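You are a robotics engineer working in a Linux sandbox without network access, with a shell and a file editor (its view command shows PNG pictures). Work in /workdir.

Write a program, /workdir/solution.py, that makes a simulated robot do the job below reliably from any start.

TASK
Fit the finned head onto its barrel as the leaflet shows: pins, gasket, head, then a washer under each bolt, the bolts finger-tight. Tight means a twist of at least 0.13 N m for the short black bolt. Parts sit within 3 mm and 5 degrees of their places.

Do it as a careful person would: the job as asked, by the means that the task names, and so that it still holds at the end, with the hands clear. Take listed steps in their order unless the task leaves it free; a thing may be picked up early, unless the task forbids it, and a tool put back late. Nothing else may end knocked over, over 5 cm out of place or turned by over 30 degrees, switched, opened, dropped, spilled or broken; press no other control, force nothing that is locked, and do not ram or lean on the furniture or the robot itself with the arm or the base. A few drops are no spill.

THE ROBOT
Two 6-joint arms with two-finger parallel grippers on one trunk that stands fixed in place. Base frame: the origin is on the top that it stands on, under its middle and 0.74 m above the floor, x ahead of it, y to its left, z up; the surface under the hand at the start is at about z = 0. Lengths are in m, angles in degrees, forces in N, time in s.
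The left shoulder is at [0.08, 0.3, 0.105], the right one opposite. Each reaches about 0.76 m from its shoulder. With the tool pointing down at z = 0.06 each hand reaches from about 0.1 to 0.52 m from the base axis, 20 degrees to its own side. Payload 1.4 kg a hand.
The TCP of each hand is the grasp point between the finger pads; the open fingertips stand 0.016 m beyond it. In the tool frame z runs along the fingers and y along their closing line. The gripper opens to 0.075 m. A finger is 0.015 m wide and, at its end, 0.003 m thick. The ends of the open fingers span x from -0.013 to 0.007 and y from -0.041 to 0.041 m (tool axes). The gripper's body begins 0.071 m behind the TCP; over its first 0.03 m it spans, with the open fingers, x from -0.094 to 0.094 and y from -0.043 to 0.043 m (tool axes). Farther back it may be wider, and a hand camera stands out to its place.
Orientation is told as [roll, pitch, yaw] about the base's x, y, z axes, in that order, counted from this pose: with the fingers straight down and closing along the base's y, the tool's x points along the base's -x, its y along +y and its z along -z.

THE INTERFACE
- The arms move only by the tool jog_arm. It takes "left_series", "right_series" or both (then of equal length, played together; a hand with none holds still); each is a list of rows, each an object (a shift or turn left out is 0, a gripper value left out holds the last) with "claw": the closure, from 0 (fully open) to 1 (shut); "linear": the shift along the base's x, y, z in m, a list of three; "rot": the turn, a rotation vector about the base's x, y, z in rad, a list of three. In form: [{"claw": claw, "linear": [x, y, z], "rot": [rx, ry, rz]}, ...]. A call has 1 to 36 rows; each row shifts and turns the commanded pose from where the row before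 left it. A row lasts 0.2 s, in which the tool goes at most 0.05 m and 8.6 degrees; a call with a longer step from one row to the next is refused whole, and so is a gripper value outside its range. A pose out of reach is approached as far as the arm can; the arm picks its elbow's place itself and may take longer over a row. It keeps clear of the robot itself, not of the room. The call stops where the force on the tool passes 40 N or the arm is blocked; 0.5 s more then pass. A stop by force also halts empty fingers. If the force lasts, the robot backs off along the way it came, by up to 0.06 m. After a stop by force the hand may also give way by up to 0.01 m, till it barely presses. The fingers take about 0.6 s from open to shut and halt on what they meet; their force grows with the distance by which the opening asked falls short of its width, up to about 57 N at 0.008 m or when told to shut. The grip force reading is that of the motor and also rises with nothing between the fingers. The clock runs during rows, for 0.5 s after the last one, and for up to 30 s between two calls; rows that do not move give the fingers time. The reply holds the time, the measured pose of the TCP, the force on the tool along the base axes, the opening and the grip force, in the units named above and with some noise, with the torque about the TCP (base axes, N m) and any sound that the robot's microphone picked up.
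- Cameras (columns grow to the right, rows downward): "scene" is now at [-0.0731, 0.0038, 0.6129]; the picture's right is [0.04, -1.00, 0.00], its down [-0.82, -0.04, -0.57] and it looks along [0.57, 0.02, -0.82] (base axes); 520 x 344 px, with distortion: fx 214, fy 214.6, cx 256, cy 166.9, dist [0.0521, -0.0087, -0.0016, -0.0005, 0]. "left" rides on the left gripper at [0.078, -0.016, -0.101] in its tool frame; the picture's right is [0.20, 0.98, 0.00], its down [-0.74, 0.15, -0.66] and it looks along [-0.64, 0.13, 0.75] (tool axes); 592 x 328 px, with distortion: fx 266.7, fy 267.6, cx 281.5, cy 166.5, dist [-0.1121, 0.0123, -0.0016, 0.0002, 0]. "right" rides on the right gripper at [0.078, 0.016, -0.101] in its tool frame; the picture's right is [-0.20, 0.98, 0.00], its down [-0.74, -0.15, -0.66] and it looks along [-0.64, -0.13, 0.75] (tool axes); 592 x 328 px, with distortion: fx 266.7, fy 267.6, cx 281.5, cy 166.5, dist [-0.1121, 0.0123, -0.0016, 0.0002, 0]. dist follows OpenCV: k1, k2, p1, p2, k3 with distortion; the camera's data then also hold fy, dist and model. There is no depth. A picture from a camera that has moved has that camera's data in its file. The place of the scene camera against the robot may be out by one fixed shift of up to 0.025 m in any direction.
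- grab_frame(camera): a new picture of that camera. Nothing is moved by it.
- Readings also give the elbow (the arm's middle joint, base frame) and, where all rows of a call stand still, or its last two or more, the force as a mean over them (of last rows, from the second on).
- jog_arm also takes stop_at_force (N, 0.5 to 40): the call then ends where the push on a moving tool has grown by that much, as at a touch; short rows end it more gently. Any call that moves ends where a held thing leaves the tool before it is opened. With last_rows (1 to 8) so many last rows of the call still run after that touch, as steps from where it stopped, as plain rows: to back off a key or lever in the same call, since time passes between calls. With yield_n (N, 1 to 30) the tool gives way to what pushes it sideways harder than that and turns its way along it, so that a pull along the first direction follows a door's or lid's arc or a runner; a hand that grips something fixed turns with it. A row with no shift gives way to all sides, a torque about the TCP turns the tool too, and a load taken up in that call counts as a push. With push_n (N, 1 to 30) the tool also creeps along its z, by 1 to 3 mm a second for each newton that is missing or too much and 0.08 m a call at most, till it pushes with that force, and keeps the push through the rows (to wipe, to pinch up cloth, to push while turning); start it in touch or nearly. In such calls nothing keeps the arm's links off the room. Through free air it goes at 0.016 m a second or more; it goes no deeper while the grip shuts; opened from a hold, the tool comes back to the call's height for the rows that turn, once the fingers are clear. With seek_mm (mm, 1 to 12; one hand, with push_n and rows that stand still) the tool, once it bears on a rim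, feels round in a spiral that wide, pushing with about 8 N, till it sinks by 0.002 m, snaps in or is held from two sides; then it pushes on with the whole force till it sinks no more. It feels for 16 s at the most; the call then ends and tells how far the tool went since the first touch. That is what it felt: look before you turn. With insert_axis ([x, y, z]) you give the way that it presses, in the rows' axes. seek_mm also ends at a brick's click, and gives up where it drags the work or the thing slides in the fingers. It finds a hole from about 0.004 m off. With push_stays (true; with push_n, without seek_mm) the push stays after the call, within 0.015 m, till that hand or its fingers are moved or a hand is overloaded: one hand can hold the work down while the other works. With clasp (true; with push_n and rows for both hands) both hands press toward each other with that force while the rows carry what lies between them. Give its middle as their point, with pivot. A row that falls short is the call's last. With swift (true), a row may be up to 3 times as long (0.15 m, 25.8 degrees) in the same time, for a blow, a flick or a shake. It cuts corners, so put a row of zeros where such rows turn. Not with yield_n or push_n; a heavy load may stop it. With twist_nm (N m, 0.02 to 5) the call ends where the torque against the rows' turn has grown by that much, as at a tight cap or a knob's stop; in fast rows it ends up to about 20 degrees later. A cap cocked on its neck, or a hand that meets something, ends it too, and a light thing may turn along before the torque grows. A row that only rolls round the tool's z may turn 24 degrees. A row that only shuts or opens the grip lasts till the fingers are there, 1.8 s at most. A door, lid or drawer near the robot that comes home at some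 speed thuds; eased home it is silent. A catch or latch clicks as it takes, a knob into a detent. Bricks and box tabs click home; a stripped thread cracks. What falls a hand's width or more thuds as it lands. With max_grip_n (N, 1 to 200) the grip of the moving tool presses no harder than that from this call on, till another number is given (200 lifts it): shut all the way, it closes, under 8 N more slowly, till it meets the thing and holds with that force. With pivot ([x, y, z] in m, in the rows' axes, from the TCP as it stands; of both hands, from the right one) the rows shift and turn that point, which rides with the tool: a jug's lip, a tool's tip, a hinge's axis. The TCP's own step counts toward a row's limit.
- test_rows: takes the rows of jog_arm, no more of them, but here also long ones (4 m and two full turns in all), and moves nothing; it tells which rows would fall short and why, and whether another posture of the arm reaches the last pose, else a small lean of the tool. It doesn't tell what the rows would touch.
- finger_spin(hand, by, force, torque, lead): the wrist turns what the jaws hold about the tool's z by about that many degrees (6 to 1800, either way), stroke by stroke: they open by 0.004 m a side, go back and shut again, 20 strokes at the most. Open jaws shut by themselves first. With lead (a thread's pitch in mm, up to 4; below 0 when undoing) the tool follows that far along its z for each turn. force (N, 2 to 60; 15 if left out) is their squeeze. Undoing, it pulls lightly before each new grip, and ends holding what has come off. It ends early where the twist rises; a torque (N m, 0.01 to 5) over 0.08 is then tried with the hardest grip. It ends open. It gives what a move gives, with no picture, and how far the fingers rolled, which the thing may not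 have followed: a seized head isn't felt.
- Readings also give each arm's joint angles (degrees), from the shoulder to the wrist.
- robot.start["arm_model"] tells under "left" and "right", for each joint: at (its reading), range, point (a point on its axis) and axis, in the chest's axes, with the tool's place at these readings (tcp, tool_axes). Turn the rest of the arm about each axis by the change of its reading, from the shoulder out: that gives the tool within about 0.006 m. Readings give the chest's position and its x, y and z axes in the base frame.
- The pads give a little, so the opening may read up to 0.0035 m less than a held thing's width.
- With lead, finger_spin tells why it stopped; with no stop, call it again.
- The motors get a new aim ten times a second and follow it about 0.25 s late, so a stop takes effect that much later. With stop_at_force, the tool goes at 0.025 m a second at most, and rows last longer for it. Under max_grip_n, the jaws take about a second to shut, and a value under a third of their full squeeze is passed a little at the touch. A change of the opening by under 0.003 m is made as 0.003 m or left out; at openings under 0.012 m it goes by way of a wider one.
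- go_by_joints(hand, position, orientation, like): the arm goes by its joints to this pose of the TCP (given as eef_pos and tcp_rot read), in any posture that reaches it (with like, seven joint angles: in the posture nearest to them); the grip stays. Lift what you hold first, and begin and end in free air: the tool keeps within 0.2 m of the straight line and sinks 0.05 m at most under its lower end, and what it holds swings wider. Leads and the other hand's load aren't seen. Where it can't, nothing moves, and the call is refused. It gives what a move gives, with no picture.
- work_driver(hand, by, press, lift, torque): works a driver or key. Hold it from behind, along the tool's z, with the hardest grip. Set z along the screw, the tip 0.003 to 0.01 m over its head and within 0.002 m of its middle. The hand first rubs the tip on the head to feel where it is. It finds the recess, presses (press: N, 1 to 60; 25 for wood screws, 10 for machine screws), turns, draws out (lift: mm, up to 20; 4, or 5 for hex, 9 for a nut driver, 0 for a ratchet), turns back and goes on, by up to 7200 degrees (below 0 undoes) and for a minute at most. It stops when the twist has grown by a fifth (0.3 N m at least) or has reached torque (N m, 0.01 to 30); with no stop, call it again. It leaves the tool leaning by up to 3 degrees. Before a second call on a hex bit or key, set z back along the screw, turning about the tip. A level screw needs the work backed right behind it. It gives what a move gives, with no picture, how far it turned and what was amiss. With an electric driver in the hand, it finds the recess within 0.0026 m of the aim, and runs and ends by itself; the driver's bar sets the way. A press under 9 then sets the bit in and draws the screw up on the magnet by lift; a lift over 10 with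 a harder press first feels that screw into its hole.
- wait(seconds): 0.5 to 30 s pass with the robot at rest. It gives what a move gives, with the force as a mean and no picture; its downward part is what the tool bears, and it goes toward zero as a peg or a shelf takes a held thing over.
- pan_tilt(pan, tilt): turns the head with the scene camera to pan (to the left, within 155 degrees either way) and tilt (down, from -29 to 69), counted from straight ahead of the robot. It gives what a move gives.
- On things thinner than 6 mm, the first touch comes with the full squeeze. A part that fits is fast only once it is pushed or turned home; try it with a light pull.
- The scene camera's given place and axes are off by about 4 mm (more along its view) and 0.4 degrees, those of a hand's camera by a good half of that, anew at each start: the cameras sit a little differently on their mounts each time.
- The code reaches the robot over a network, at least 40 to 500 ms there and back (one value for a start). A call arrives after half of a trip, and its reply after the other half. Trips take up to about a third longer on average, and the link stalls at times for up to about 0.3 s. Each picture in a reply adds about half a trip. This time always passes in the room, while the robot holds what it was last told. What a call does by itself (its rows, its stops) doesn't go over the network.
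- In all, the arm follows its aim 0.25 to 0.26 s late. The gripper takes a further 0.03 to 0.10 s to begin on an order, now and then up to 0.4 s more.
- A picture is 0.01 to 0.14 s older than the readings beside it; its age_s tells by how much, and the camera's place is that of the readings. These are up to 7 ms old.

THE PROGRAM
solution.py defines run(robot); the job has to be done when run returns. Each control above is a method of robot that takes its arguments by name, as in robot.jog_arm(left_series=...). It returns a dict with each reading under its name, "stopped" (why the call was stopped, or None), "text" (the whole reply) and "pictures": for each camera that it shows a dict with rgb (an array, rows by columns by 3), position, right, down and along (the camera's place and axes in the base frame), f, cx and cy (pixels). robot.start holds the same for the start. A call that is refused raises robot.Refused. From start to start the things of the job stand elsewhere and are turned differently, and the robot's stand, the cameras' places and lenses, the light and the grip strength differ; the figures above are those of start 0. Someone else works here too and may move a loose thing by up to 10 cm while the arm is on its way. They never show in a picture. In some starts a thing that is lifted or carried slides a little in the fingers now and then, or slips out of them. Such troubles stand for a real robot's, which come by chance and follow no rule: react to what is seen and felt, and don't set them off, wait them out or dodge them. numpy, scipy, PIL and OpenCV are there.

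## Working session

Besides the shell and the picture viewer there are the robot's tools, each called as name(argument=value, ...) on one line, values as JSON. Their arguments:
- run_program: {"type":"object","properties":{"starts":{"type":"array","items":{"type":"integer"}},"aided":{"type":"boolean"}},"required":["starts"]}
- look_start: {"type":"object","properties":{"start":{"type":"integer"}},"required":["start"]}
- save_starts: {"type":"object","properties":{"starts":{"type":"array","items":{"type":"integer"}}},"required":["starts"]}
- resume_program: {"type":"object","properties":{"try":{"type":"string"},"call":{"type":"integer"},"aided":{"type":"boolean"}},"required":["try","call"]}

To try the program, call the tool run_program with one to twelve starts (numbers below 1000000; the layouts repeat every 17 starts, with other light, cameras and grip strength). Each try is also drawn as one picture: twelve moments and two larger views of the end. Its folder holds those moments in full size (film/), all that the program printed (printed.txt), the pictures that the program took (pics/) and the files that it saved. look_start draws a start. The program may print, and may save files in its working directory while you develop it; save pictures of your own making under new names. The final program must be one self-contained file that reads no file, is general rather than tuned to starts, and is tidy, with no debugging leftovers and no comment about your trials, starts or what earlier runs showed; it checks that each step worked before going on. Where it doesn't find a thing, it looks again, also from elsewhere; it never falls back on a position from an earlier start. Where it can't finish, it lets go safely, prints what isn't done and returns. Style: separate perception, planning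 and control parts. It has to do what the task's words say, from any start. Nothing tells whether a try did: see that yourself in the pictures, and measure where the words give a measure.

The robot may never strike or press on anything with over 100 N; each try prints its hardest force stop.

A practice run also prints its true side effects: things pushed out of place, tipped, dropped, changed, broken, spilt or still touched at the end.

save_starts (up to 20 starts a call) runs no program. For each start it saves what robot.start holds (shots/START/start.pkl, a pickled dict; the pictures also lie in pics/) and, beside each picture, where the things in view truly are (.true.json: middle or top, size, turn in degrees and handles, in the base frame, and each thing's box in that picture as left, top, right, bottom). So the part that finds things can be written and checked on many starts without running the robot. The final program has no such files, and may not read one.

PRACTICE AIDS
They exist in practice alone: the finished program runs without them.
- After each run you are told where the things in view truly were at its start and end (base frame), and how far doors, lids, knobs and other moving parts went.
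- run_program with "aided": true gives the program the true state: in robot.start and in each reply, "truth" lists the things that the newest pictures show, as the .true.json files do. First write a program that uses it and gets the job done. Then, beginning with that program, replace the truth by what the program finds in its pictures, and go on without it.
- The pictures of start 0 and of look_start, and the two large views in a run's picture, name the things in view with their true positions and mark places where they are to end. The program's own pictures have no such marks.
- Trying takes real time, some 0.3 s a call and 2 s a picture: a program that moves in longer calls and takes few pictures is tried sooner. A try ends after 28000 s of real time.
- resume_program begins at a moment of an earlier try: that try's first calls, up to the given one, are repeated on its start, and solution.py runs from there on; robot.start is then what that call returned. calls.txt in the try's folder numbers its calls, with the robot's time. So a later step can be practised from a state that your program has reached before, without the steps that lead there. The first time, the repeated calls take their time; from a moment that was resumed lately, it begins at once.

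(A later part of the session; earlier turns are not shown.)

```bash
cd /workdir/dev; sed -n 1,260p m/i_job.py
```

```text
# ---------------------------------------------------------------- control: the job

GRIP_FORCE = {"pin": 35, "gasket": 35, "head": 200, "washer": 22, "bolt": 45}
# How many millimetres from its mark a part may be when it is lowered, and where else it is tried if it doesn't go in.
AIM_SLACK = {"pin": 0.6, "gasket": 0.5, "head": 0.5, "washer": 0.6, "bolt": 0.6}
OTHER_AIMS = np.array([(0, 0), (0, 0), (1.3, 0), (-1.3, 0), (0, 1.3), (0, -1.3)]) * MM
EMPTY_WIDTH, WIDTH_SLACK, SPIN_GRIP, WASHER_SHORT = 0.004, 0.0034, 25, 0.0006
# The twists that tell of a bolt's coming home and that prove it tight in spite of the joints' friction,
# and the turn by which its thread is used up.
RISING_TWIST, TIGHT_TWIST, USUAL_TURN = 0.125, 0.3, 1700


class Job(Workplace):
    """Fits the parts one by one, and checks each."""

    def __init__(self, robot):
        super().__init__(robot)
        self.tried, self.taken_from, self.watching_from = {}, None, None
        self.turned = [0] * len(BOLT_HOLES)

    # -- taking a part

    def is_on_stack(self, part):
        return self.bench.is_over_stack(part.middle)

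    def plan(self, name, seat, tried):
        """The loose part that is easiest to bring to a seat, and the plan for it."""
        goal, plans = self.bench["barrel"].pose @ seat, []
        for part in [part for part in self.bench.all(name) if self.is_on_stack(part)] or self.bench.all(name):
            planners = [GripPlanner(arm, name, goal, self.obstacles(arm, [part], PARKED), tried)
                        for arm in self.nearer_first(part.pose[:3, 3])]
            plans.append((part, planners))
        searches = [(part, functools.partial(planner.transfer, part.pose)) for part, planners in plans for planner in planners]
        searches += [(part, functools.partial(planner.detour, part.pose, onward))
                     for part, planners in plans for planner in planners for onward in planners]
        best, limit = None, 25
        for part, search_under in searches:
            plan = search_under(limit)
            if plan:
                best, limit = (part, plan), plan.cost - 0.3
        if best is None:
            self.lose(plans[0][0])
            raise Trouble(f"no grip reaches the {name}")
        say('PLAN', name, best[1].arm.side, 'cost %.1f' % best[1].cost, 'detour' * (best[1].rest is not None), 'at', best[0].middle * 1e3, 'tilt %.0f -> %.0f' % tuple(np.arcsin(-(p @ best[1].grip.pose)[2, 0]) / DEG for p in (best[1].start, best[1].goal)))  # DEV
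        return best

    def look_again(self, part, pictures):
        """Where pictures from close by show a loose part to be now, or None."""
        if part.name in FRONTS:
            shape, leeway = self.bench.shape(part), spread(4, 1.5)
            fit = track(pictures, part.pose, shape, leeway, (8, 6, 4, 3, 2, 2))
            fit = fit if fit.score > 0.7 else locate(pictures[-1], [part.pose], shape, 40)
            say('   look', part.name, 'score %.2f shown %.2f' % (fit.score, fit.shown), untwist(inv(part.pose) @ fit.pose) / U6)  # DEV
            return fit.pose if fit.score > 0.6 and fit.shown > 0.25 else None
        found = PartFinder(part.name, pictures, self.bench, self.is_on_stack(part)).confirm(part.pose)
        return found and found.pose

    def lose(self, part):
        """Notes that a part isn't where it was taken to be."""
        self.bench.things.remove(part)
        self.bench.disproved.append(part)
        self.last_seen[part.name] = part.middle

    def approach(self, part, plan):
        """Brings the open hand round a part, looking twice on the way; tells whether the plan still holds."""
        arm, grip, pictures = plan.arm, plan.grip, []
        landmarks = [thing for thing in self.bench.all(*LANDMARKS[:1 if self.is_on_stack(part) else None]) if thing is not part]
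        self.go(arm, arm.kin.solve(shift(0, 0, HOVER) @ plan.start @ grip.pose, 0.5), width=max(grip.opening, 0.045))
        for height in (0.022, 0):
            pictures.append(self.aligned_picture(arm, landmarks)[0])
            pose = self.look_again(part, pictures)
            if pose is None:
                self.withdraw(arm)
                self.lose(part)
                raise Trouble(f"a {part.name} isn't where it was")
            part.pose = pose
            start = min(like_poses(part.name, pose), key=lambda p: norm(p - plan.start))
            change, plan.start = gap(plan.start, start), start
            if norm(change[:3]) > 0.005 or norm(change[3:]) > 10 * DEG:
                self.withdraw(arm)
                return False
            hand = start @ grip.pose
            if height:
                arm.slide(shift(0, 0, height) @ hand, 0.3, width=grip.opening)
        arm.settle(shift(0, 0, arm.pose[2, 3] - hand[2, 3]) @ hand, slack=1.2, height_slack=4, twist_slack=3, rounds=4)
        arm.slide(hand)
        if norm(gap(hand, arm.pose)[:3]) < 0.009:
            arm.settle(hand, slack=1.0, height_slack=0.9, twist_slack=3, rounds=4)
        say('   at grip', gap(hand, arm.pose) / U6, 'F', arm.force)  # DEV
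        if norm(gap(hand, arm.pose)[:3]) > 0.0045:
            raise Trouble(f"the hand doesn't get to the {part.name}")
        return True

    def take(self, part, plan):
        arm, grip = plan.arm, plan.grip
        arm.grip(0, GRIP_FORCE[part.name])
        if part.name == "washer" and arm.width > grip.width + WIDTH_SLACK / 2:     # it has caught the boss as well
            arm.grip(grip.opening)
            arm.settle(shift(0, 0, 0.0013) @ arm.pose, slack=1.2, height_slack=0.5, rounds=4)
            arm.grip(0, GRIP_FORCE[part.name])
        say('   gripped', arm.width)  # DEV
        if abs(arm.width - grip.width) > WIDTH_SLACK:
            arm.grip(grip.opening)
            self.withdraw(arm)
            self.lose(part)
            raise Trouble(f"the fingers didn't close on the {part.name} as planned")
        self.bench.things.remove(part)
        self.calibration.forget(part)
        offset = place(inv(arm.pose) @ plan.start @ grip.pose, PINCH) - PINCH
        plan.held = part.pose = shift(offset[0], 0, offset[2]) @ inv(grip.pose)
        arm.part, self.taken_from = part, plan.start
        arm.rise(HOVER)
        self.check_hold(arm)

    @staticmethod
    def check_hold(arm):
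        if arm.width < EMPTY_WIDTH:
            raise Trouble(f"the {arm.part.name} has slipped out of the fingers")

    def let_go(self, arm, opening, height=0.0):
        """Opens the hand; the part counts as missing till it is seen again."""
        part, arm.part = arm.part, None
        part.pose = arm.pose @ part.pose
        self.last_seen[part.name] = part.middle
        arm.rest()
        arm.grip(opening)
        if height:
            arm.rise(height)
        return part

    def set_down(self, arm, hand, opening):
        """Carries the part in hand to where it rests when the hand has a certain pose, and lets go of it."""
        self.go(arm, arm.kin.solve(shift(0, 0, HOVER) @ hand, 0))
        self.check_hold(arm)
        self.aligned_picture(arm, self.bench.all(*LANDMARKS), [block.corners() for block in arm.part.blocks(arm.pose)])
        arm.slide(shift(0, 0, 0.006) @ hand)
        arm.settle(shift(0, 0, 0.006) @ hand, slack=1.5, rounds=3)
        arm.lower(0.009)
        return self.let_go(arm, opening, HOVER)

    def lay_down(self, plan):
        """Lays the part in hand on the free spot of a detour."""
        part = self.set_down(plan.arm, plan.goal @ inv(plan.held), plan.grip.opening)
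        part.pose = shift(*(part.middle - Thing(part.name, plan.rest).middle)[:2]) @ plan.rest
        self.bench.things.append(part)

    def fetch(self, name, seat, tried):
        """Takes a part in hand in such a way that it can be fitted; gives the plan."""
        for _ in range(6):
            part, plan = self.plan(name, seat, tried)
            tried.append(plan)
            if self.approach(part, plan):
                self.take(part, plan)
                if plan.rest is None:
                    return plan
                self.lay_down(plan)
            tried.pop()
        raise Trouble(f"no hold was got on a {name}")

    # -- fitting it

    def post_watcher(self, arm, hand):
        """Sets the other arm's camera where it will see the part in hand over the stack, across this hand's own view.

        Where there is no room for it, the part is fitted without.
        """
        watcher, part = arm.partner, arm.part
        postures = [arm.kin.solve(shift(0, 0, up) @ hand, 0) for up in (0, 0.025)]
        marks = place(hand @ part.pose, marks_of(part.name)[:None if part.name in FRONTS else 3])
        own_eye, here = place(hand, arm.kin.mount[:3, 3]), watcher.kin.true(watcher.q) @ watcher.kin.mount

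        def liking(camera):
            rays = unit((marks.mean(0) - [camera[:3, 3], own_eye]) * (1, 1, 0))
            return (part.name not in FRONTS) * abs(np.cross(*rays)[2]) + 0.12 * np.allclose(camera, here)

        def allowed(q):
            return all(min(self.apart(watcher, q, other_q), self.apart(arm, other_q, q)) > 0.022 for other_q in postures)
        cover = arm_blocks(arm.kin, postures[0], arm.width) + self.bench.blocks()
        for _ in range(2):
            hulls = arm.hulls() + [block.corners() for block in part.blocks(arm.pose)]
            try:
                self.view_stack(watcher, marks, cover, hulls, liking, allowed)
                self.watching_from = watcher.q
                return
            except NoRoom:
                self.park(arm)

    def stack_pictures(self, arm, part):
        """The picture that a hand takes of a part over the stack, and the other hand's if that is watching."""
        watcher, hulls = arm.partner, [block.corners() for block in part.blocks()]
        pictures = [arm.picture() if part.name in FRONTS else self.aligned_picture(arm, [self.bench["barrel"]], hulls)[0]]
        if self.watching_from is not None and np.abs(watcher.q - self.watching_from).max() < 3:
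            body = [block.corners() for block in arm_blocks(arm.kin, arm.q, arm.width)[4:6]]
            pictures.append(watcher.picture().without(arm.hulls() + body))
        return pictures

    def measure(self, plan, fit_part=True):
        """Sets the hand's pose right by the stack, and finds how the part sits in the hand."""
        arm, part = plan.arm, plan.arm.part
        self.check_hold(arm)
        pictures = self.stack_pictures(arm, Thing(part.name, arm.pose @ part.pose))
        if not fit_part:
            return
        shape, first = self.bench.shape(Thing(part.name, arm.pose @ plan.held)), pictures[:1 if part.name in FRONTS else 2]
        fit = fit_in_hand(first, arm.pose, plan.held, shape)
        if fit.score < 0.6:
            slipped = fit_slipped(first, arm.pose, plan.held, shape)
            say('   slipped?', 'support %.2f -> %.2f' % (fit.support, slipped.support), untwist(inv(plan.held) @ slipped.pose) / U6)  # DEV
            if slipped.support > fit.support + 0.12:
                fit, plan.held = slipped, slipped.pose
        if part.name in FRONTS:
            if fit.score < 0.5:
                raise Trouble(f"the {part.name} isn't seen in the hand")
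            say('   own fit %.2f %.2f' % (fit.score, fit.shown), untwist(inv(plan.held) @ fit.pose) / U6)  # DEV
            plan.held = fit.pose
            fit = track(pictures[-1:], arm.pose @ fit.pose, shape, spread(1.5, 0.4), (4, 3, 2, 2))
            fit.pose = inv(arm.pose) @ fit.pose
        part.pose = fit.pose if fit.score > 0.5 else plan.held
        say('   measure', part.name, 'score %.2f shown %.2f' % (fit.score, fit.shown), untwist(inv(plan.held) @ fit.pose) / U6, dev_miss(Thing(part.name, arm.pose @ part.pose)))  # DEV

    def line_up(self, plan, mark):
        """Brings the part to a mark over its seat, by what the cameras see."""
        arm, part = plan.arm, plan.arm.part
        slack = AIM_SLACK[part.name]
        for _ in range(5):
            arm.settle(mark @ inv(part.pose), part.pose[:3, 3], slack, 1.2, 0.45 if part.name in FRONTS else 6)
            self.measure(plan, fit_part=part.name != "pin")
            miss = gap(arm.pose @ part.pose, mark) / spread(1, 1)
            say('   miss', miss, dev_miss(Thing(part.name, arm.pose @ part.pose)))  # DEV
            if norm(miss[:2]) < slack + 0.15 and abs(miss[2]) < 2 and norm(miss[3:5]) < 2 and (part.name not in FRONTS or abs(miss[5]) < 0.6):
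                return

    @staticmethod
    def bring_down(plan):
        """Lowers the part in hand into its seat, feeling for the way where it catches; tells whether it is in."""
        arm, part = plan.arm, plan.arm.part
        entry, release = FITTING[part.name]

        def height():
            return (arm.pose @ part.pose - plan.goal)[2, 3]

        def aside():
            return norm((arm.pose @ part.pose - plan.goal)[:2, 3])

        def is_in():
            return height() < max(release + 0.0035, entry - 0.009) and aside() < 0.007
        if part.name == "bolt":
            arm.lower(height() - entry + 0.007)
            say('   entered to %.1f' % (height() * 1e3), 'F', arm.force, (arm.pose @ part.pose - plan.goal)[:2, 3] * 1e3)  # DEV
            if height() > entry - 0.003:     # it stands on the washer, which feeling round would only drag along
                return False
        arm.lower(height() - max(release, entry - 0.014) + 0.0035)
        say('   lowered to %.1f' % (height() * 1e3), 'F', arm.force, (arm.pose @ part.pose - plan.goal)[:2, 3] * 1e3, arm.width)  # DEV
        for _ in range(2):
            if part.name != "gasket" and not is_in() and aside() < 0.005:
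                arm.feel_for_hole()
                say('   sought to %.1f' % (height() * 1e3), (arm.pose @ part.pose - plan.goal)[:2, 3] * 1e3, arm.width)  # DEV
        if not is_in():
```

```bash
cd /workdir/dev; sed -n 260,520p m/i_job.py
```

```text
        if not is_in():
            return False
        if height() > release + 0.0035:
            arm.rise(release - height())
        return True

    def fit_in(self, plan, hole):
        """Carries the part in hand to its seat, lowers it in and lets go."""
        arm, part = plan.arm, plan.arm.part
        entry = FITTING[part.name][0]

        def hand(height):
            return shift(0, 0, entry + height) @ plan.goal @ inv(part.pose)
        self.watching_from = None
        if part.name != "washer":
            self.post_watcher(arm, hand(0.004))
        self.go(arm, arm.kin.solve(hand(0.022), 0), speed=0.5 if part.name == "head" else 0.7)
        for aside in OTHER_AIMS:
            self.measure(plan)
            arm.slide(hand(0.0045))
            mark = plan.goal @ shift(*aside, entry + 0.0035)
            if part.name == "washer":
                mark[:2, 3] += WASHER_SHORT * unit((arm.pose @ arm.kin.mount - mark)[:2, 3])
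                mark[:2, 3] += DEV.get('off', 0) * unit(RANDOM.normal(size=2)) * (len(self.tried.get(("washer", hole), [])) < 2)  # DEV
            if part.name == "bolt": mark[:2, 3] += DEV.get('boff', 0) * unit(RANDOM.normal(size=2)) * (DEV.setdefault(('b', hole), part) is part and not DEV.get(('c', hole))); DEV['c', hole] = 1  # DEV
            self.line_up(plan, mark)
            if part.name == "washer" or self.bring_down(plan):
                return self.let_go(arm, plan.grip.opening, 0.04)
            arm.rise((hand(0.022) - arm.pose)[2, 3])
            if part.name == "bolt":
                self.follow_washer(plan, hole)
        raise Trouble(f"the {part.name} doesn't go in")

    def follow_washer(self, plan, hole):
        """Aims the bolt in hand anew at its washer, which it may have pushed."""
        washer, seat = self.fitted("washer", hole), self.seat("washer", hole)
        pose = find_on_stack(self.stack_pictures(plan.arm, Thing("bolt", plan.arm.pose @ plan.arm.part.pose)), "washer", seat)
        if not is_seated("washer", pose, seat):
            raise Trouble("a washer has been pushed aside")
        washer.pose = shift(*(inv(seat) @ pose)[:2, 3]) @ SEATS["washer"][hole]
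        plan.goal[:2, 3] = pose[:2, 3]

    def seat(self, name, hole):
        return self.bench["barrel"].pose @ SEATS[name][hole]

    def accept(self, name, hole, pose):
        """Counts a part as fitted if it has been seen on its seat; tells whether it has."""
        if not is_seated(name, pose, self.seat(name, hole)):
            return False
        aside = (inv(self.seat(name, hole)) @ pose)[:2, 3] * (name == "washer")
        self.bench["barrel"].fitted.append(Thing(name, shift(*aside) @ SEATS[name][hole]))
        return True

    def glance_at_seat(self, arm, name, hole):
        """Tells whether the cameras, from where they are, see a part on its seat."""
        pictures = self.stack_pictures(arm, Thing(name, self.seat(name, hole)))
        return self.accept(name, hole, find_on_stack(pictures[-1:] if name in FRONTS else pictures, name, self.seat(name, hole)))

    def look_at_seat(self, name, hole):
        """Tells whether a part is on its seat, as seen from two sides; notes one that is elsewhere on the stack."""
        pictures = self.seat_pictures(Thing(name, self.seat(name, hole)))
        pose = find_on_stack(pictures, name, self.seat(name, hole))
        if self.accept(name, hole, pose):
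            return True
        if pose is not None:
            self.bench.things.append(Thing(name, pose))
        elif name not in FRONTS:
            self.note_parts(name, pictures, self.bench["barrel"].pose[:3, 3], 0.065, on_stack=True)
        return False

    # -- mishaps

    def withdraw(self, arm):
        """Lifts a hand clear of what is round it."""
        for _ in range(3):
            if self.room(arm).round_all(arm.q) > 0.012:
                return
            try:
                arm.rise(0.03)
            except Trouble:
                arm.travel([Room.lifted(arm.q, 5)])

    def put_away(self, arm):
        """Sets the part in hand down where it was taken from or, if that was a rack's hole, on a free spot."""
        part = arm.part
        hands = [self.taken_from @ inv(part.pose)] * (part.name not in RACK_HOLES or lies(self.taken_from))
        for spot, _ in GripPlanner(arm, part.name, None, self.obstacles(arm)).free_spots() if part.name not in FRONTS else []:
            hand = turn(2, azimuth(arm.kin, spot) - azimuth(arm.kin, arm.pose[:3, 3])) @ arm.pose
            points = np.vstack([*(block.corners() for block in part.blocks(hand)), place(hand, FINGER_EDGE)])
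            hands.append(shift(*spot - np.r_[place(hand, PINCH)[:2], points[:, 2].min()]) @ hand)
        hand = next((hand for hand in hands if all(arm.kin.solve(shift(0, 0, up) @ hand, 1) is not None for up in (0, HOVER))), None)
        if hand is None:
            raise Trouble(f"there is no place to put the {part.name} down")
        rest = hand @ part.pose
        self.set_down(arm, hand, min(arm.width + 0.012, OPEN_WIDTH))
        if part.name not in FRONTS:
            self.bench.things.append(Thing(part.name, rest))

    def recover(self):
        """Frees the hands after a mishap."""
        for arm in self.arms:
            if arm.part:
                arm.rest()
            if arm.part and arm.width < EMPTY_WIDTH:
                self.let_go(arm, 0.02)
            elif not arm.part and arm.is_shut:
                arm.grip(arm.width + 0.012)
            self.withdraw(arm)
            if arm.part:
                self.put_away(arm)
        if self.doubts_barrel:
            self.doubts_barrel = False
            self.find_again("barrel")

    # -- one part after the other

    def fitted(self, name, hole):
        return min((part for part in self.bench["barrel"].fitted if part.name == name),
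                   key=lambda part: norm((part.pose - SEATS[name][hole])[:3, 3]))

    def aim_for(self, name, hole):
        """Where a part is brought down: a bolt has to pass its washer, which may lie a little aside."""
        aside = (self.fitted("washer", hole).pose - SEATS[name][hole])[:2, 3] if name == "bolt" else np.zeros(2)
        return shift(*aside - unit(aside) * min(norm(aside) / 2, 0.0006)) @ SEATS[name][hole]

    def check_washer(self, hole):
        """Sets a washer right again if a bolt has pushed it aside."""
        self.bench["barrel"].fitted.remove(self.fitted("washer", hole))
        self.last_seen["washer"] = self.seat("washer", hole)[:3, 3]
        self.persist(self.fit_part, "washer", hole, tries=5)

    def fit_part(self, name, hole):
        """Makes one try at fitting a part."""
        tried = self.tried.setdefault((name, hole), [])
        if self.missing(name) and self.bench.is_over_stack(self.last_seen[name]) and self.look_at_seat(name, hole):
            return
        if self.missing(name):
            (self.find_again if name in FRONTS else self.search_for)(name)
        if name == "bolt" and tried and not any(map(self.is_on_stack, self.bench.all(name))):
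            self.check_washer(hole)
        plan = self.fetch(name, self.aim_for(name, hole), tried)
        self.fit_in(plan, hole)
        if not (self.glance_at_seat(plan.arm, name, hole) or self.look_at_seat(name, hole)):
            raise Trouble(f"the {name} isn't on its seat")

    # -- turning the bolts

    def plan_strokes(self, bolt, top):
        """The arm that turns a bolt best, its hand's lean, and the headings at which each stroke begins and ends."""
        barrel = self.bench["barrel"]
        barrel.fitted.remove(bolt)
        plans = [(*spinning(arm.kin, self.obstacles(arm, other_at=PARKED), top), arm) for arm in self.arms]
        barrel.fitted.append(bolt)
        cost, *strokes, arm = min(plans, key=lambda plan: plan[0])
        if not strokes:
            raise Failure("no arm can turn a bolt")
        say('SPIN', arm.side, 'cost %.1f' % cost, strokes[0], strokes[1] - strokes[2])  # DEV
        return arm, *strokes

    def tighten(self, hole):
        """Turns a bolt down stroke by stroke; near the end of its thread, each stroke feels for the twist."""
        barrel, bolt = self.bench["barrel"], self.fitted("bolt", hole)
        tight = shift(0, 0, -LOOSE_BOLT_RISE) @ SEATS["bolt"][hole]
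        top = place(barrel.pose @ tight, BOLT_LENGTH * Z)
        arm, lean, first, last = self.plan_strokes(bolt, top)

        def hand(heading, up=0.0):
            return spin_pose(top + Z * (up + max(LOOSE_BOLT_RISE - self.turned[hole] / 360 * THREAD_LEAD, 0)), heading, lean)

        def stroke(step):
            return [arm.solve(hand(heading)) for heading in np.linspace(first, last, round((first - last) / step) + 1)]
        self.park(arm.partner)
        self.go(arm, arm.kin.solve(hand(first, 0.03), 0), width=SPIN_OPENING)
        self.doubts_barrel = not self.aligned_picture(arm, [barrel])[1]
        arm.slide(hand(first))
        near_end = self.turned[hole] > 0
        while True:
            arm.settle(hand(first), slack=2.5, height_slack=2, twist_slack=8, rounds=3)
            if near_end and self.feels_tight(arm, stroke(6)):
                break
            self.turned[hole] += first - last
            if not near_end:
                arm.sweep(stroke(15), 0, SPIN_GRIP)
            say('   stroke', '%.0f' % self.turned[hole], 'w', arm.width, 'Tz', arm.torque[2], (place(arm.pose, PINCH) - place(hand(last), PINCH)) * 1e3, 'F', arm.force)  # DEV
            if not self.holds_bolt(arm):
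                raise Trouble("the fingers don't hold the bolt's head")
            if self.turned[hole] > 2 * USUAL_TURN:
                self.turned[hole] = 0
                raise Trouble("a bolt doesn't get tight")
            near_end = arm.torque[2] > RISING_TWIST or self.turned[hole] + first - last > USUAL_TURN
            arm.sweep(stroke(15)[::-1], SPIN_OPENING)
        arm.grip(SPIN_OPENING)
        arm.rise(0.04)
        bolt.pose = tight
        pose = find_on_stack(self.stack_pictures(arm, Thing("bolt", barrel.pose @ tight)), "bolt", barrel.pose @ tight)
        if pose is not None and (pose - barrel.pose @ tight)[2, 3] > 0.003:
            raise Trouble("a bolt is stuck before it is down")

    @staticmethod
    def holds_bolt(arm):
        return 0.013 < arm.width < 0.022

    def feels_tight(self, arm, way):
        """Turns a bolt in small steps with a firm grip; tells whether the twist rises as at a tight bolt."""
        arm.grip(0, GRIP_FORCE["bolt"])
        for last, q in zip(way, way[1:]):
            arm.run([arm.dragging(q, q - last)] * 2)
            say('      twist', arm.torque[2], arm.width)  # DEV
            if arm.torque[2] > TIGHT_TWIST and self.holds_bolt(arm):
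                arm.rest()
                return True
        return False

    # -- the whole job

    def persist(self, step, *arguments, tries=3):
        """Tries a step till it works."""
        for attempt in range(tries):
            try:
                if attempt:
                    self.recover()
                return step(*arguments)
            except (Trouble, self.robot.Refused) as trouble:
                print(f"trying again, because {trouble}")
                dev_retry(True)  # DEV
        raise Failure("it went wrong again and again")

    def clear_hands(self):
        """Lets go of all, and takes the hands out of the way."""
        self.recover()
        for arm in self.arms:
            self.park(arm)


def run(robot):
    job = Job(robot)
    steps = [("look at the hands", job.look_at_hands), ("find the parts", lambda: job.persist(job.survey))]
    steps += [(f"fit {name} {hole + 1}", functools.partial(job.persist, job.fit_part, name, hole, tries=10))
              for name in ("pin", "gasket", "head", "washer", "bolt") for hole in range(len(SEATS[name]))]
    steps += [(f"tighten bolt {hole + 1}", functools.partial(job.persist, job.tighten, hole, tries=5)) for hole in (0, 2, 1, 3)]
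    try:
        while steps:
            steps[0][1]()
            steps.pop(0)
    except (Failure, Trouble) as failure:
        print(f"giving up, because {failure}")
    try:
        job.persist(job.clear_hands)
    except Failure:
        steps.append(("clear the hands", None))
    print("not done: " + ", ".join(name for name, _ in steps) if steps else "the job is done")
```

```bash
cd /workdir/dev; cat m/h_work.py
```

```text
# ---------------------------------------------------------------- control: moving about and looking

LANDMARKS = ("barrel", "gasket", "head", "gasket board", "bolt board")
SMALL_THINGS_LAYER = Block.on(np.eye(4), 0.3, 0, 0, 0.07, 1, 1)


class Workplace:
    """Both arms at the table: leads them about, and finds out with their cameras what is where."""

    def __init__(self, robot):
        self.robot = robot
        self.arms = [Arm(robot, side) for side in ("left", "right")]
        self.arms[0].partner, self.arms[1].partner = self.arms[::-1]
        self.calibration = Calibration([arm.kin for arm in self.arms])
        self.bench, self.scene_offset, self.posts = Bench(), np.zeros(3), {}
        self.last_seen, self.doubts_barrel = {}, False

    def nearer_first(self, point):
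        return sorted(self.arms, key=lambda arm: norm(point - arm.kin.base))

    def obstacles(self, arm, but=(), other_at=None):
        other = arm.partner
        return [TABLE, MAST, *arm_blocks(other.kin, other.q if other_at is None else other_at, other.width, ARMS_APART),
                *self.bench.blocks(but)]

    def room(self, arm, width=0.0):
        load = arm.part and np.vstack([block.corners() for block in arm.part.blocks()])
        return Room(arm.kin, [*self.obstacles(arm), SMALL_THINGS_LAYER], max(arm.width, width), load)

    def apart(self, arm, q, other_q):
        """How much room an arm has from the other one."""
        other = arm.partner
        return Room(arm.kin, arm_blocks(other.kin, other_q, other.width, ARMS_APART), arm.width).round_all(q)

    def go(self, arm, q, **options):
        """Leads an arm through free air; sends the other one to its rest if that is in the way."""
        if np.abs(q - arm.q).max() < 1.5:
            return
        other, width = arm.partner, max(arm.width, options.get("width") or 0)
        if other.part is None and self.apart(arm, q, other.q) < 0.015:
            self.park(other)
        try:
            way = self.room(arm, width).route(arm.q, q)
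        except NoRoom:
            if other.part is None and np.abs(other.q - PARKED).max() > 5:
                other.travel(self.room(other).route(other.q, PARKED, thorough=True))
            way = self.room(arm, width).route(arm.q, q, thorough=True)
        arm.travel(way, **options)

    def park(self, arm):
        self.go(arm, PARKED)

    def aligned_picture(self, arm, things, hulls=()):
        """A picture by which the hand's pose has been set right against known things, and whether that worked."""
        picture = arm.picture()
        leeway = spread(2, 0.4) if things == [self.bench["barrel"]] else spread(0.8, 0.2)
        correction = self.bench.register(picture.without(hulls), things, leeway)
        if correction is not None:
            picture.pose, arm.fix = correction @ picture.pose, correction @ arm.fix
        return picture, correction is not None

    # -- the large things

    def scene_pictures(self):
        for pan, tilt in ((0, 55), (25, 60), (-25, 60), (0, 42)):
            self.robot.pan_tilt(pan=pan, tilt=tilt)
            picture = Picture(self.robot.grab_frame(camera="scene")["pictures"]["scene"])
            picture.pose = shift(*self.scene_offset) @ picture.pose
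            yield picture

    def find_from_afar(self, names):
        """Finds large things roughly with the scene camera, whose place is set right by what is known."""
        poses, shapes = {}, {**SHAPES, **{thing.name: thing.outline for thing in self.bench.things}}
        for picture in self.scene_pictures():
            known = [thing for thing in self.bench.all(*LANDMARKS) if thing.name not in names]
            if known:
                correction = self.bench.register(picture, known, spread(6, 0.4))
                picture.pose = picture.pose if correction is None else correction @ picture.pose
            elif "barrel" not in poses:
                barrel = find_large(picture, "barrel", shapes["barrel"])
                self.scene_offset[2] = 0 if barrel is None else DECK_Z - barrel[2, 3]
                picture.pose = shift(*self.scene_offset) @ picture.pose
            for name in names:
                pose = None if name in poses else find_large(picture, name, shapes[name])
                if pose is not None:
                    poses[name] = upright(*pose[:2, 3], LEVELS[name], yaw_of(pose))
            if len(poses) == len(names):
                return poses
        raise Trouble("not found: " + ", ".join(name for name in names if name not in poses))

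    def fit_large(self, picture, thing):
        shape = self.bench.shape(thing)
        if self.calibration.count(kin=picture.kin) < 2:
            return locate(picture, [thing.pose], shape, 56)
        fit = track([picture], thing.pose, shape, spread(3, 0.7), (5, 4, 3, 2, 2))
        if fit.score > 0.75 and self.calibration.count(thing=thing):
            return fit
        poses = [thing.pose @ turn(2, yaw) for yaw in (-4, -2, 0, 2, 4)]
        anew = locate_level(picture, poses, shape, 28, spread((10, 10, 3), (0.7, 0.7, 3)))
        return anew if anew.score > fit.score + 0.05 else fit

    def sight(self, picture, things):
        """Fits the large things that a hand's picture shows; gives those that were found."""
        found = []
        for thing in things:
            eye, others = picture.pose[:3, 3], self.bench.blocks([thing])
            edges = place(thing.pose, thing.outline(place(inv(thing.pose), eye))[:, :3])
            least = 0.35 if "board" in thing.name else 0.5
            if norm(eye - thing.pose[:3, 3]) > 0.42 or view_of(picture, picture.pose, edges, others).mean() < least:
                continue
            fit = self.fit_large(picture, thing)
            fit.score < 0.7 and say(thing.name, 'score %.2f shown %.2f' % (fit.score, fit.shown), untwist(inv(thing.pose) @ fit.pose) / U6)  # DEV
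            if fit.score > 0.6 and fit.shown > 0.3:
                self.calibration.add(picture, thing, fit)
                found.append(thing)
                self.check_front(picture, thing, fit)
        return found

    def check_front(self, picture, thing, fit):
        if thing.name in FRONTS and not thing.fitted:
            exact = copy.copy(picture)
            exact.pose = thing.pose @ inv(self.calibration.sightings[-1][3])
            thing.front_evidence += front_evidence(exact, thing, self.bench.blocks([thing]))
            if thing.front_evidence < 0:
                self.calibration.turn_round(thing)

    def go_to_best(self, arm, views, merit, wanted, allowed=lambda q: True):
        """Takes the hand's camera to the best of some viewpoints that has room."""
        room = self.room(arm)
        ranked = [q for q, _ in sorted(views, key=lambda v: np.abs(v[0] - arm.q).max() / 4000 - merit(*v))]
        for need in (wanted, 0.7 * wanted):
            for q in itertools.islice((q for q in ranked if room.round_all(q) > need and allowed(q)), 4):
                try:
                    way = room.route(arm.q, q, need)
                except NoRoom:
                    continue
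                if np.abs(q - arm.q).max() > 1:
                    arm.travel(way)
                return
        raise NoRoom("no place to look from")

    def calibrate(self, arm):
        """Looks at the barrel from several postures, which shows how the arm differs from its readings."""
        barrel, pictures = self.bench["barrel"], []
        deck = place(barrel.pose, DECK_OUTLINE[::6, :3])
        views = [(q, camera) for q, camera in viewpoints(arm.kin, [barrel.pose[:3, 3]], (0.17, 0.27), (-10, 30))
                 if unit(camera[:3, 3] - barrel.pose[:3, 3])[2] > 0.6 and view_of(arm.lens, camera, deck, []).mean() > 0.9]
        for _ in range(6):
            first = not pictures
            self.go_to_best(arm, views, lambda q, _: self.calibration.gain(arm.kin, q, barrel) / 16
                            - first * norm(q[4:] - (90, 0)) / 300, (0.06, 0.04, 0.03)[len(pictures)])
            picture = arm.picture()
            views = [view for view in views if np.abs(view[0] - arm.q).max() > 10]
            if self.sight(picture, [barrel]):
                self.scene_offset[:2] = (barrel.pose - barrel.first_pose)[:2, 3]
                for thing in self.bench.things:
                    if not self.calibration.count(thing=thing):
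                        thing.pose = shift(*self.scene_offset[:2]) @ thing.first_pose
                if not first:
                    self.sight(picture, self.bench.all(*LANDMARKS[1:]))
                pictures.append(picture)
            if len(pictures) == 3:
                return pictures
        raise Trouble(f"the {arm.side} hand's camera doesn't find the barrel")

    def make_sure_of_front(self, thing):
        """Looks at a thing from further sides till it is plain which way its front points."""
        for arm in self.nearer_first(thing.pose[:3, 3]) * 2:
            if thing.front_evidence > 0.45 and self.calibration.count(thing=thing):
                return
            others = self.bench.blocks([thing])
            edges = place(thing.pose, thing.outline(Z)[::5, :3])

            def merit(_, camera):
                fronts = [front_view(arm.lens, camera, thing.pose @ turn(2, yaw), thing.name, others) for yaw in (0, 180)]
                return max(fronts) + 2 * min(view_of(arm.lens, camera, edges, others).mean(), 0.8)
            self.park(arm.partner)
            views = [view for view in viewpoints(arm.kin, [edges.mean(0)], (0.17, 0.3), (-10, 45))
                     if np.abs(view[0] - arm.q).max() > 15]
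            self.go_to_best(arm, views, merit, 0.03)
            self.sight(arm.picture(), self.bench.all(*LANDMARKS))
        if thing.front_evidence < 0.15:
            raise Trouble(f"the front of the {thing.name} can't be made out")

    def find_again(self, name):
        """Finds a large thing that isn't where it was; the barrel keeps what has been fitted to it."""
        for arm in self.arms:
            self.park(arm)
        thing = Thing(name, self.find_from_afar([name])[name])
        for old in self.bench.all(name):
            if norm((thing.pose - old.pose)[:2, 3]) < 0.01:
                return
            self.bench.things.remove(old)
            thing = Thing(name, min((thing.pose, thing.pose @ turn(2, 180)), key=lambda pose: norm(pose - old.pose)))
            thing.fitted, thing.front_evidence, self.posts = old.fitted, bool(old.fitted), {}
        self.bench.things.append(thing)
        self.make_sure_of_front(thing)

    def view_stack(self, arm, marks, cover, hulls=(), liking=lambda camera: 0, allowed=lambda q: True, aligning=True):
        """A picture from a place where the hand's camera sees some points on or over the stack, and the stack to align it by."""
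        barrel = self.bench["barrel"]
        stack, others = place(barrel.pose, barrel.outline(Z)[::8, :3]), self.bench.blocks([barrel]) * aligning
        if arm not in self.posts:
            self.posts[arm] = list(viewpoints(arm.kin, [barrel.pose[:3, 3] + 0.03 * Z], (0.16, 0.42), (-15, 55), 2500, 150))

        def shown(camera):
            return view_of(arm.lens, camera, marks, cover).mean(), view_of(arm.lens, camera, stack, others).mean()

        def merit(_, camera):
            sight = marks.mean(0) - camera[:3, 3]
            return (2 * np.minimum(shown(camera), (1, 0.85)).sum() - 4 * max(norm(sight), 0.17)
                    - 2 * abs(unit(sight)[2] + 0.65) + liking(camera))
        views = self.posts[arm] + [(arm.q, arm.kin.true(arm.q) @ arm.kin.mount)]
        views = [(q, camera) for q, camera in views if min(shown(camera)) > 0.35]
        for _ in range(3):
            self.go_to_best(arm, views, merit, 0.03, allowed)
            picture, aligned = self.aligned_picture(arm, [barrel], hulls) if aligning else (arm.picture(), True)
            if aligned:
                say('   view merit %.2f' % merit(0, picture.pose), 'sight', marks.mean(0) - picture.pose[:3, 3])  # DEV
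                return picture
            views = [view for view in views if np.abs(view[0] - arm.q).max() > 20]
        self.doubts_barrel = True
        raise Trouble("the barrel isn't where it was")

    def seat_pictures(self, part):
        """Pictures from two sides of a place on the stack where a part may be."""
        marks, cover = place(part.pose, marks_of(part.name)), self.bench.blocks()
        marks = marks[np.min([block.distance(marks) for block in cover], 0) > 0]
        arm, pictures = self.nearer_first(part.middle)[0], []

        def liking(camera):
            return sum(2 * min(norm((camera - picture.pose)[:3, 3]) / 0.15, 1) for picture in pictures)
        with self.bench.supposing(part):
            self.park(arm.partner)
            for _ in range(2):
                pictures.append(self.view_stack(arm, marks, cover, liking=liking, aligning=part.name not in FRONTS))
        return pictures

    # -- the small parts

    def comb(self, arm, middle, half, count, pictures=(), calibrating=False):
        """Takes pictures till the table round a place has been seen from several sides."""
        grid = box_corners(*[np.arange(-h - 0.1, h + 0.101, 0.02) for h in half], [0])
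        weights = np.exp(-norm(np.maximum(np.abs(grid[:, :2]) - half, 0), axis=1) / 0.08)
        spots, blocks, pictures = place(middle, grid), self.bench.blocks(), list(pictures)
        tops = heights([block for thing in self.bench.all(*LANDMARKS) for block in thing.blocks()], spots)
        spots[:, 2] = tops + 0.012
        weights = weights * within_reach(spots) * np.where(tops > 0.037, 3, 1) * (tops < 0.0385)
        spots, weights = spots[weights > 0], weights[weights > 0]
        coverage = Coverage(spots, weights, blocks)
        views = list(viewpoints(arm.kin, spots[weights > 0.5 * min(weights.max(), 1)], (0.2, 0.3), (-25, 15)))
        for picture in pictures:
            coverage.add(picture)
        for _ in range(count):
            self.go_to_best(arm, views, lambda _, camera: coverage.gain(arm.lens, camera), 0.03)
            pictures.append(arm.picture())
            if calibrating:
                self.sight(pictures[-1], self.bench.all(*LANDMARKS))
            coverage.add(pictures[-1])
        return pictures

    def align(self, pictures):
        for picture in pictures:
            picture.pose = picture.kin.true(picture.q) @ picture.kin.mount
            correction = self.bench.register(picture, self.bench.all(*LANDMARKS), spread(1.2, 0.3))
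            picture.pose = picture.pose if correction is None else correction @ picture.pose

    def missing(self, name):
        """How many parts of a kind are neither fitted nor known to lie somewhere."""
        return len(SEATS[name]) - len(self.bench.known(name))

    def note_parts(self, name, pictures, middle, radius, on_stack=False):
        """Adds the parts that some pictures show round a place to what is known."""
        for part in PartFinder(name, pictures, self.bench, on_stack).find(middle, radius):
            part.trust -= 0.1 * sum(overlap(part, other) for other in self.bench.disproved if other.name == name)
            say('   candidate', name, '%.2f' % part.trust, part.middle * 1e3, 'L' * bool(lies(part.pose)), dev_miss(part)) if part.trust > 0.6 else None  # DEV
            if part.trust > SURE and self.missing(name) and not any(overlap(part, other) for other in self.bench.known(name)):
                self.bench.things.append(part)

    def search_for(self, name):
        """Looks for missing small parts: round where one was last, then all over the table."""
        wanted, last_seen = self.missing(name), self.last_seen[name] * (1, 1, 0)
        tiles = sorted(box_corners((0.3, 0.46), (-0.42, -0.21, 0, 0.21, 0.42), [0]), key=lambda p: norm(p - last_seen))
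        for middle in ([last_seen] * 2 + tiles) * 2:
            arm = self.nearer_first(middle)[0]
            self.park(arm.partner)
            pictures = self.comb(arm, shift(*middle), (0.09, 0.09), 4)
            self.align(pictures)
            self.note_parts(name, pictures, middle, 0.2)
            if self.missing(name) < wanted:
                return
        raise Failure(f"a {name} is nowhere to be found")

    def look_at_hands(self):
        """Finds how the cameras sit on the hands, and takes the arms out of the scene camera's view."""
        for arm in self.arms:
            self.calibration.see_fingers(arm.kin, arm.picture(self.robot.start["pictures"][arm.side]), arm.width)
            arm.travel([PARKED])
            self.calibration.see_fingers(arm.kin, arm.picture(), arm.width)
            arm.grip(0.026)
            arm.picture()

    def survey(self):
        """Calibrates the arms and finds everything."""
        for arm in self.arms:
            self.park(arm)
        poses = self.find_from_afar(list(LEVELS))
        self.bench.things = [Thing(name, poses[name]) for name in LEVELS]
        pictures = {}
        for arm, name in zip(self.arms, ("gasket board", "bolt board")):
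            seen = self.calibrate(arm)
            pictures[name] = self.comb(arm, self.bench[name].pose, BODIES[name][0][4:], 6, seen, calibrating=True)
            self.park(arm)
        self.bench["leaflet"].pose = self.find_from_afar(["leaflet"])["leaflet"]
        for board, names in (("gasket board", ["pin"]), ("bolt board", ["washer", "bolt"])):
            self.align(pictures[board])
            for name in names:
                self.last_seen[name] = self.bench[board].pose[:3, 3]
                self.note_parts(name, pictures[board], self.last_seen[name], 0.26)
        for name in FRONTS:
            self.make_sure_of_front(self.bench[name])
```

```bash
cd /workdir; head -1 runs/046_start71/out.txt; grep -n "" runs/046_start71/out.txt | sed -n '/PLAN bolt/,$p' | head -40 | cut -c1-230; echo; head -1 runs/046_start72/out.txt;  grep -n "" runs/046_start72/out.txt | tail -52 | head -30 | cut -c1-230
```

```text
[0 0s c0] OFF 0.0 0.0024
125:[242 544s c59] PLAN bolt right cost 1.8  at [308.58 -98.07  16.44] tilt 37 -> -45
126:[244 554s c59]    register 3 266 score 0.65 [-1.3   0.03 -0.04 -0.41 -0.13 -0.23]
127:[244 554s c59]    confirm 0.75 [0.45 0.07 0.15] {vs true [-0.7  0.4  0.4] tilt 83}
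128:[246 557s c60]    register 3 230 score 0.63 [-0.04 -0.55  0.12  0.15  0.02 -0.04]
129:[246 557s c60]    confirm 0.82 [ 0.04 -0.08  0.13] {vs true [-0.6  0.2  0.5] tilt 83}
130:[250 565s c60]    at grip [-0.13 -0.13  0.32 -0.74  0.53 -0.12] F [-0.3 -0.6 -0.8]
131:[251 566s c60]    gripped 0.0182
132:[255 584s c63]    register 1 195 score 0.58 [-0.76  1.09  0.2   0.12  0.19 -0.22]
133:[255 584s c63]    measure bolt score 0.64 shown 0.42 [ 0.01  0.25 -0.29  0.17  0.49 -0.01] {vs true [0.5 0.6 1.6] tilt 3}
134:[260 592s c63]    register 1 198 score 0.57 [ 0.25  0.34 -0.99  0.42  0.33  0.33]
135:[260 592s c64]    slipped? support 0.24 -> 0.42 [ 5.1  -0.88 -8.31 -0.18 -6.64  0.03]
136:[260 592s c64]    measure bolt score 0.77 shown 0.42 [ 0.  0.  0. -0.  0. -0.] {vs true [ 0.4 -1.5 -4.7] tilt 1}
137:[260 592s c64]    miss [-2.36  4.25  5.98  5.04  4.32 -0.6 ] {vs true [ 0.4 -1.5 -4.7] tilt 1}
138:[265 599s c64]    register 1 186 score 0.59 [ 0.05 -0.4  -0.33 -0.46  0.34 -0.81]
139:[265 599s c64]    measure bolt score 0.70 shown 0.43 [-0.43  0.2   0.07  0.35  0.35  0.02] {vs true [-0.2 -1.3 -5.3] tilt 7}
140:[265 599s c64]    miss [-0.12 -0.46 -0.25 -1.97 -0.89 -3.9 ] {vs true [-0.2 -1.3 -5.3] tilt 7}
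141:[266 599s c64]    register 1 185 score 0.59 [ 0.09 -0.11  0.42 -0.11  0.08 -0.3 ]
142:[266 599s c64]    measure bolt score 0.70 shown 0.43 [-0.39  0.21  0.08  0.36  0.31  0.02] {vs true [-0.1 -1.5 -5.8] tilt 7}
143:[266 599s c64]    miss [-0.25 -0.29  0.31 -2.06 -0.77 -4.21] {vs true [-0.1 -1.5 -5.8] tilt 7}
144:[267 599s c64]    register 1 185 score 0.58 [ 0.03 -0.03  0.18 -0.22  0.06 -0.  ]
145:[267 599s c64]    measure bolt score 0.74 shown 0.43 [-0.3   0.26  0.08  0.4   0.22  0.02] {vs true [-0.1 -1.6 -6.2] tilt 7}
146:[267 599s c64]    miss [-0.32 -0.29  0.69 -2.24 -0.62 -4.21] {vs true [-0.1 -1.6 -6.2] tilt 7}
147:[268 599s c64]    register 1 185 score 0.55 [ 0.   -0.02 -0.07 -0.08  0.    0.02]
148:[268 599s c64]    measure bolt score 0.70 shown 0.43 [-0.44  0.24  0.09  0.39  0.38  0.02] {vs true [-0.2 -1.6 -6.2] tilt 7}
149:[268 599s c64]    miss [-0.19 -0.39  0.66 -2.43 -0.73 -4.2 ] {vs true [-0.2 -1.6 -6.2] tilt 7}
150:[269 603s c64]    entered to 34.4 F [-0.2  0.2  0.3] [-1.13 -0.96]
151:[270 606s c64]    lowered to 30.4 F [-1.7 -2.1  1.4] [-2.83  1.22] 0.0182
152:[271 618s c64]    sought to 26.7 [-12.68   4.45] 0.0182
153:[274 622s c64]    register 1 158 score 0.65 [-1.04  0.12  0.01  0.05  0.09 -0.01]
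154:[274 622s c64]    inspect washer score 0.50 shown 0.29 [ 0.14 -6.07 -0.    0.    0.   -0.  ] {vs true [-17.8 -70.3  -0. ] tilt 0}
155:trying again, because a washer has been pushed aside
156:   at [('persist', 2642), ('fit_part', 2562), ('fit_in', 2451), ('follow_washer', 2459)]
157:Traceback (most recent call last):
158:  File "solution.py", line 2737, in dev_run
159:    try: body(job)
160:         ~~~~^^^^^
161:  File "solution.py", line 2777, in body
162:    j.look_at_hands(); j.persist(j.survey); checkpoint(j, 's0'); dev_steps(j)
163:                                                                 ~~~~~~~~~^^^
164:  File "solution.py", line 2768, in dev_steps

[0 0s c0] OFF 0.0 0.0024
184:[401 841s c80]    measure bolt score 0.79 shown 0.64 [ 0.7   0.62 -0.45  0.13 -0.36 -0.05] {vs true [-1.   0.2  0.3] tilt 1}
185:[410 854s c81]    measure bolt score 0.70 shown 0.72 [ 0.17  0.59 -1.68  0.14  0.13 -0.05] {vs true [-1.  -0.3 -0.5] tilt 2}
186:[410 854s c81]    miss [-1.5   0.42  2.    0.83  1.7   2.21] {vs true [-1.  -0.3 -0.5] tilt 2}
187:[422 871s c81]    measure bolt score 0.65 shown 0.73 [ 0.3   0.79 -2.04  0.32 -0.01 -0.05] {vs true [-1.2  0.2 -0.4] tilt 1}
188:[422 871s c81]    miss [ 0.06 -0.22 -0.07  0.48  0.92  3.55] {vs true [-1.2  0.2 -0.4] tilt 1}
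189:[423 874s c81]    entered to 36.8 F [ 0.  -3.8  0.7] [2.35 0.26]
190:[426 876s c81]    inspect washer score 0.61 shown 0.63 [ 1.16  1.04 -0.07 -0.15  0.01 -0.  ] {vs true [ 0.   0.7 -0.1] tilt 0}
191:[428 876s c81]    slipped? support 0.46 -> 0.56 [-0.24  1.96 -2.47  0.89  1.12 -0.15]
192:[428 876s c81]    measure bolt score 0.56 shown 0.71 [ 1.04  0.6  -2.12  0.17 -0.61 -0.05] {vs true [-0.9  0.3 -0.2] tilt 2}
193:[437 890s c82]    measure bolt score 0.68 shown 0.73 [ 0.69  0.72 -1.98  0.14 -0.4  -0.06] {vs true [-1.2 -0.1 -0.4] tilt 2}
194:[437 890s c82]    miss [-0.1  -0.17 -1.13  0.16  0.58  0.36] {vs true [-1.2 -0.1 -0.4] tilt 2}
195:[438 894s c82]    entered to 37.7 F [-0.7 -4.   0.7] [1.6  1.73]
196:[441 896s c82]    inspect washer score 0.63 shown 0.61 [ 1.83  1.46 -0.07 -0.08 -0.03 -0.  ] {vs true [-0.3  1.1 -0.1] tilt 0}
197:[443 896s c82]    slipped? support 0.47 -> 0.53 [ 1.13  0.91  2.61  0.11 -0.38 -0.09]
198:[443 896s c82]    measure bolt score 0.58 shown 0.69 [ 1.36  0.34 -1.15 -0.07 -1.12 -0.04] {vs true [-1.6  0.3  0.5] tilt 2}
199:[448 904s c83]    slipped? support 0.48 -> 0.53 [-0.06  1.41 -2.76  0.67  0.78 -0.11]
200:[448 904s c83]    measure bolt score 0.59 shown 0.73 [ 0.84  0.67 -2.27  0.16 -0.7  -0.06] {vs true [-1.3  0.2  0.1] tilt 2}
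201:[448 904s c83]    miss [-0.47  0.01  0.37 -0.08  0.29  0.61] {vs true [-1.3  0.2  0.1] tilt 2}
202:[449 908s c83]    entered to 34.1 F [ 0.4 -3.5  0.1] [-0.38  1.43]
203:[450 910s c83]    lowered to 33.7 F [-1.1 -3.5  1.7] [3.58 2.81] 0.0182
204:[451 928s c83]    sought to 32.6 [ 7.15 -0.04] 0.0182
205:[455 932s c83]    inspect washer score 0.50 shown 0.72 [ 0.36  2.59 -0.03 -0.05 -0.04 -0.  ] {vs true [-12.8   0.2  -0. ] tilt 10}
206:[457 932s c84]    slipped? support 0.42 -> 0.56 [ 0.07  1.77 -2.62  0.77  1.83 -0.1 ]
207:[457 932s c84]    measure bolt score 0.69 shown 0.74 [ 0. -0.  0. -0.  0. -0.] {vs true [-1.  -0.7 -0.7] tilt 7}
208:[462 940s c85]    slipped? support 0.48 -> 0.49 [-1.17  0.54  0.08  0.45  0.86 -0.06]
209:[462 940s c85]    measure bolt score 0.59 shown 0.74 [-0.62  0.18 -0.23  0.27 -0.02  0.01] {vs true [-1.4 -0.8 -0.8] tilt 1}
210:[462 940s c85]    miss [0.5  0.16 0.31 0.56 0.71 0.63] {vs true [-1.4 -0.8 -0.8] tilt 1}
211:[463 944s c85]    entered to 36.5 F [-0.7 -2.8  1.1] [ 1.88 -0.63]
212:[466 946s c85]    inspect washer score 0.42 shown 0.69 [-0.61  2.5  -0.   -0.03  0.01  0.  ] {vs true [-13.8   0.2  -0. ] tilt 10}
213:trying again, because a washer has been pushed aside
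```

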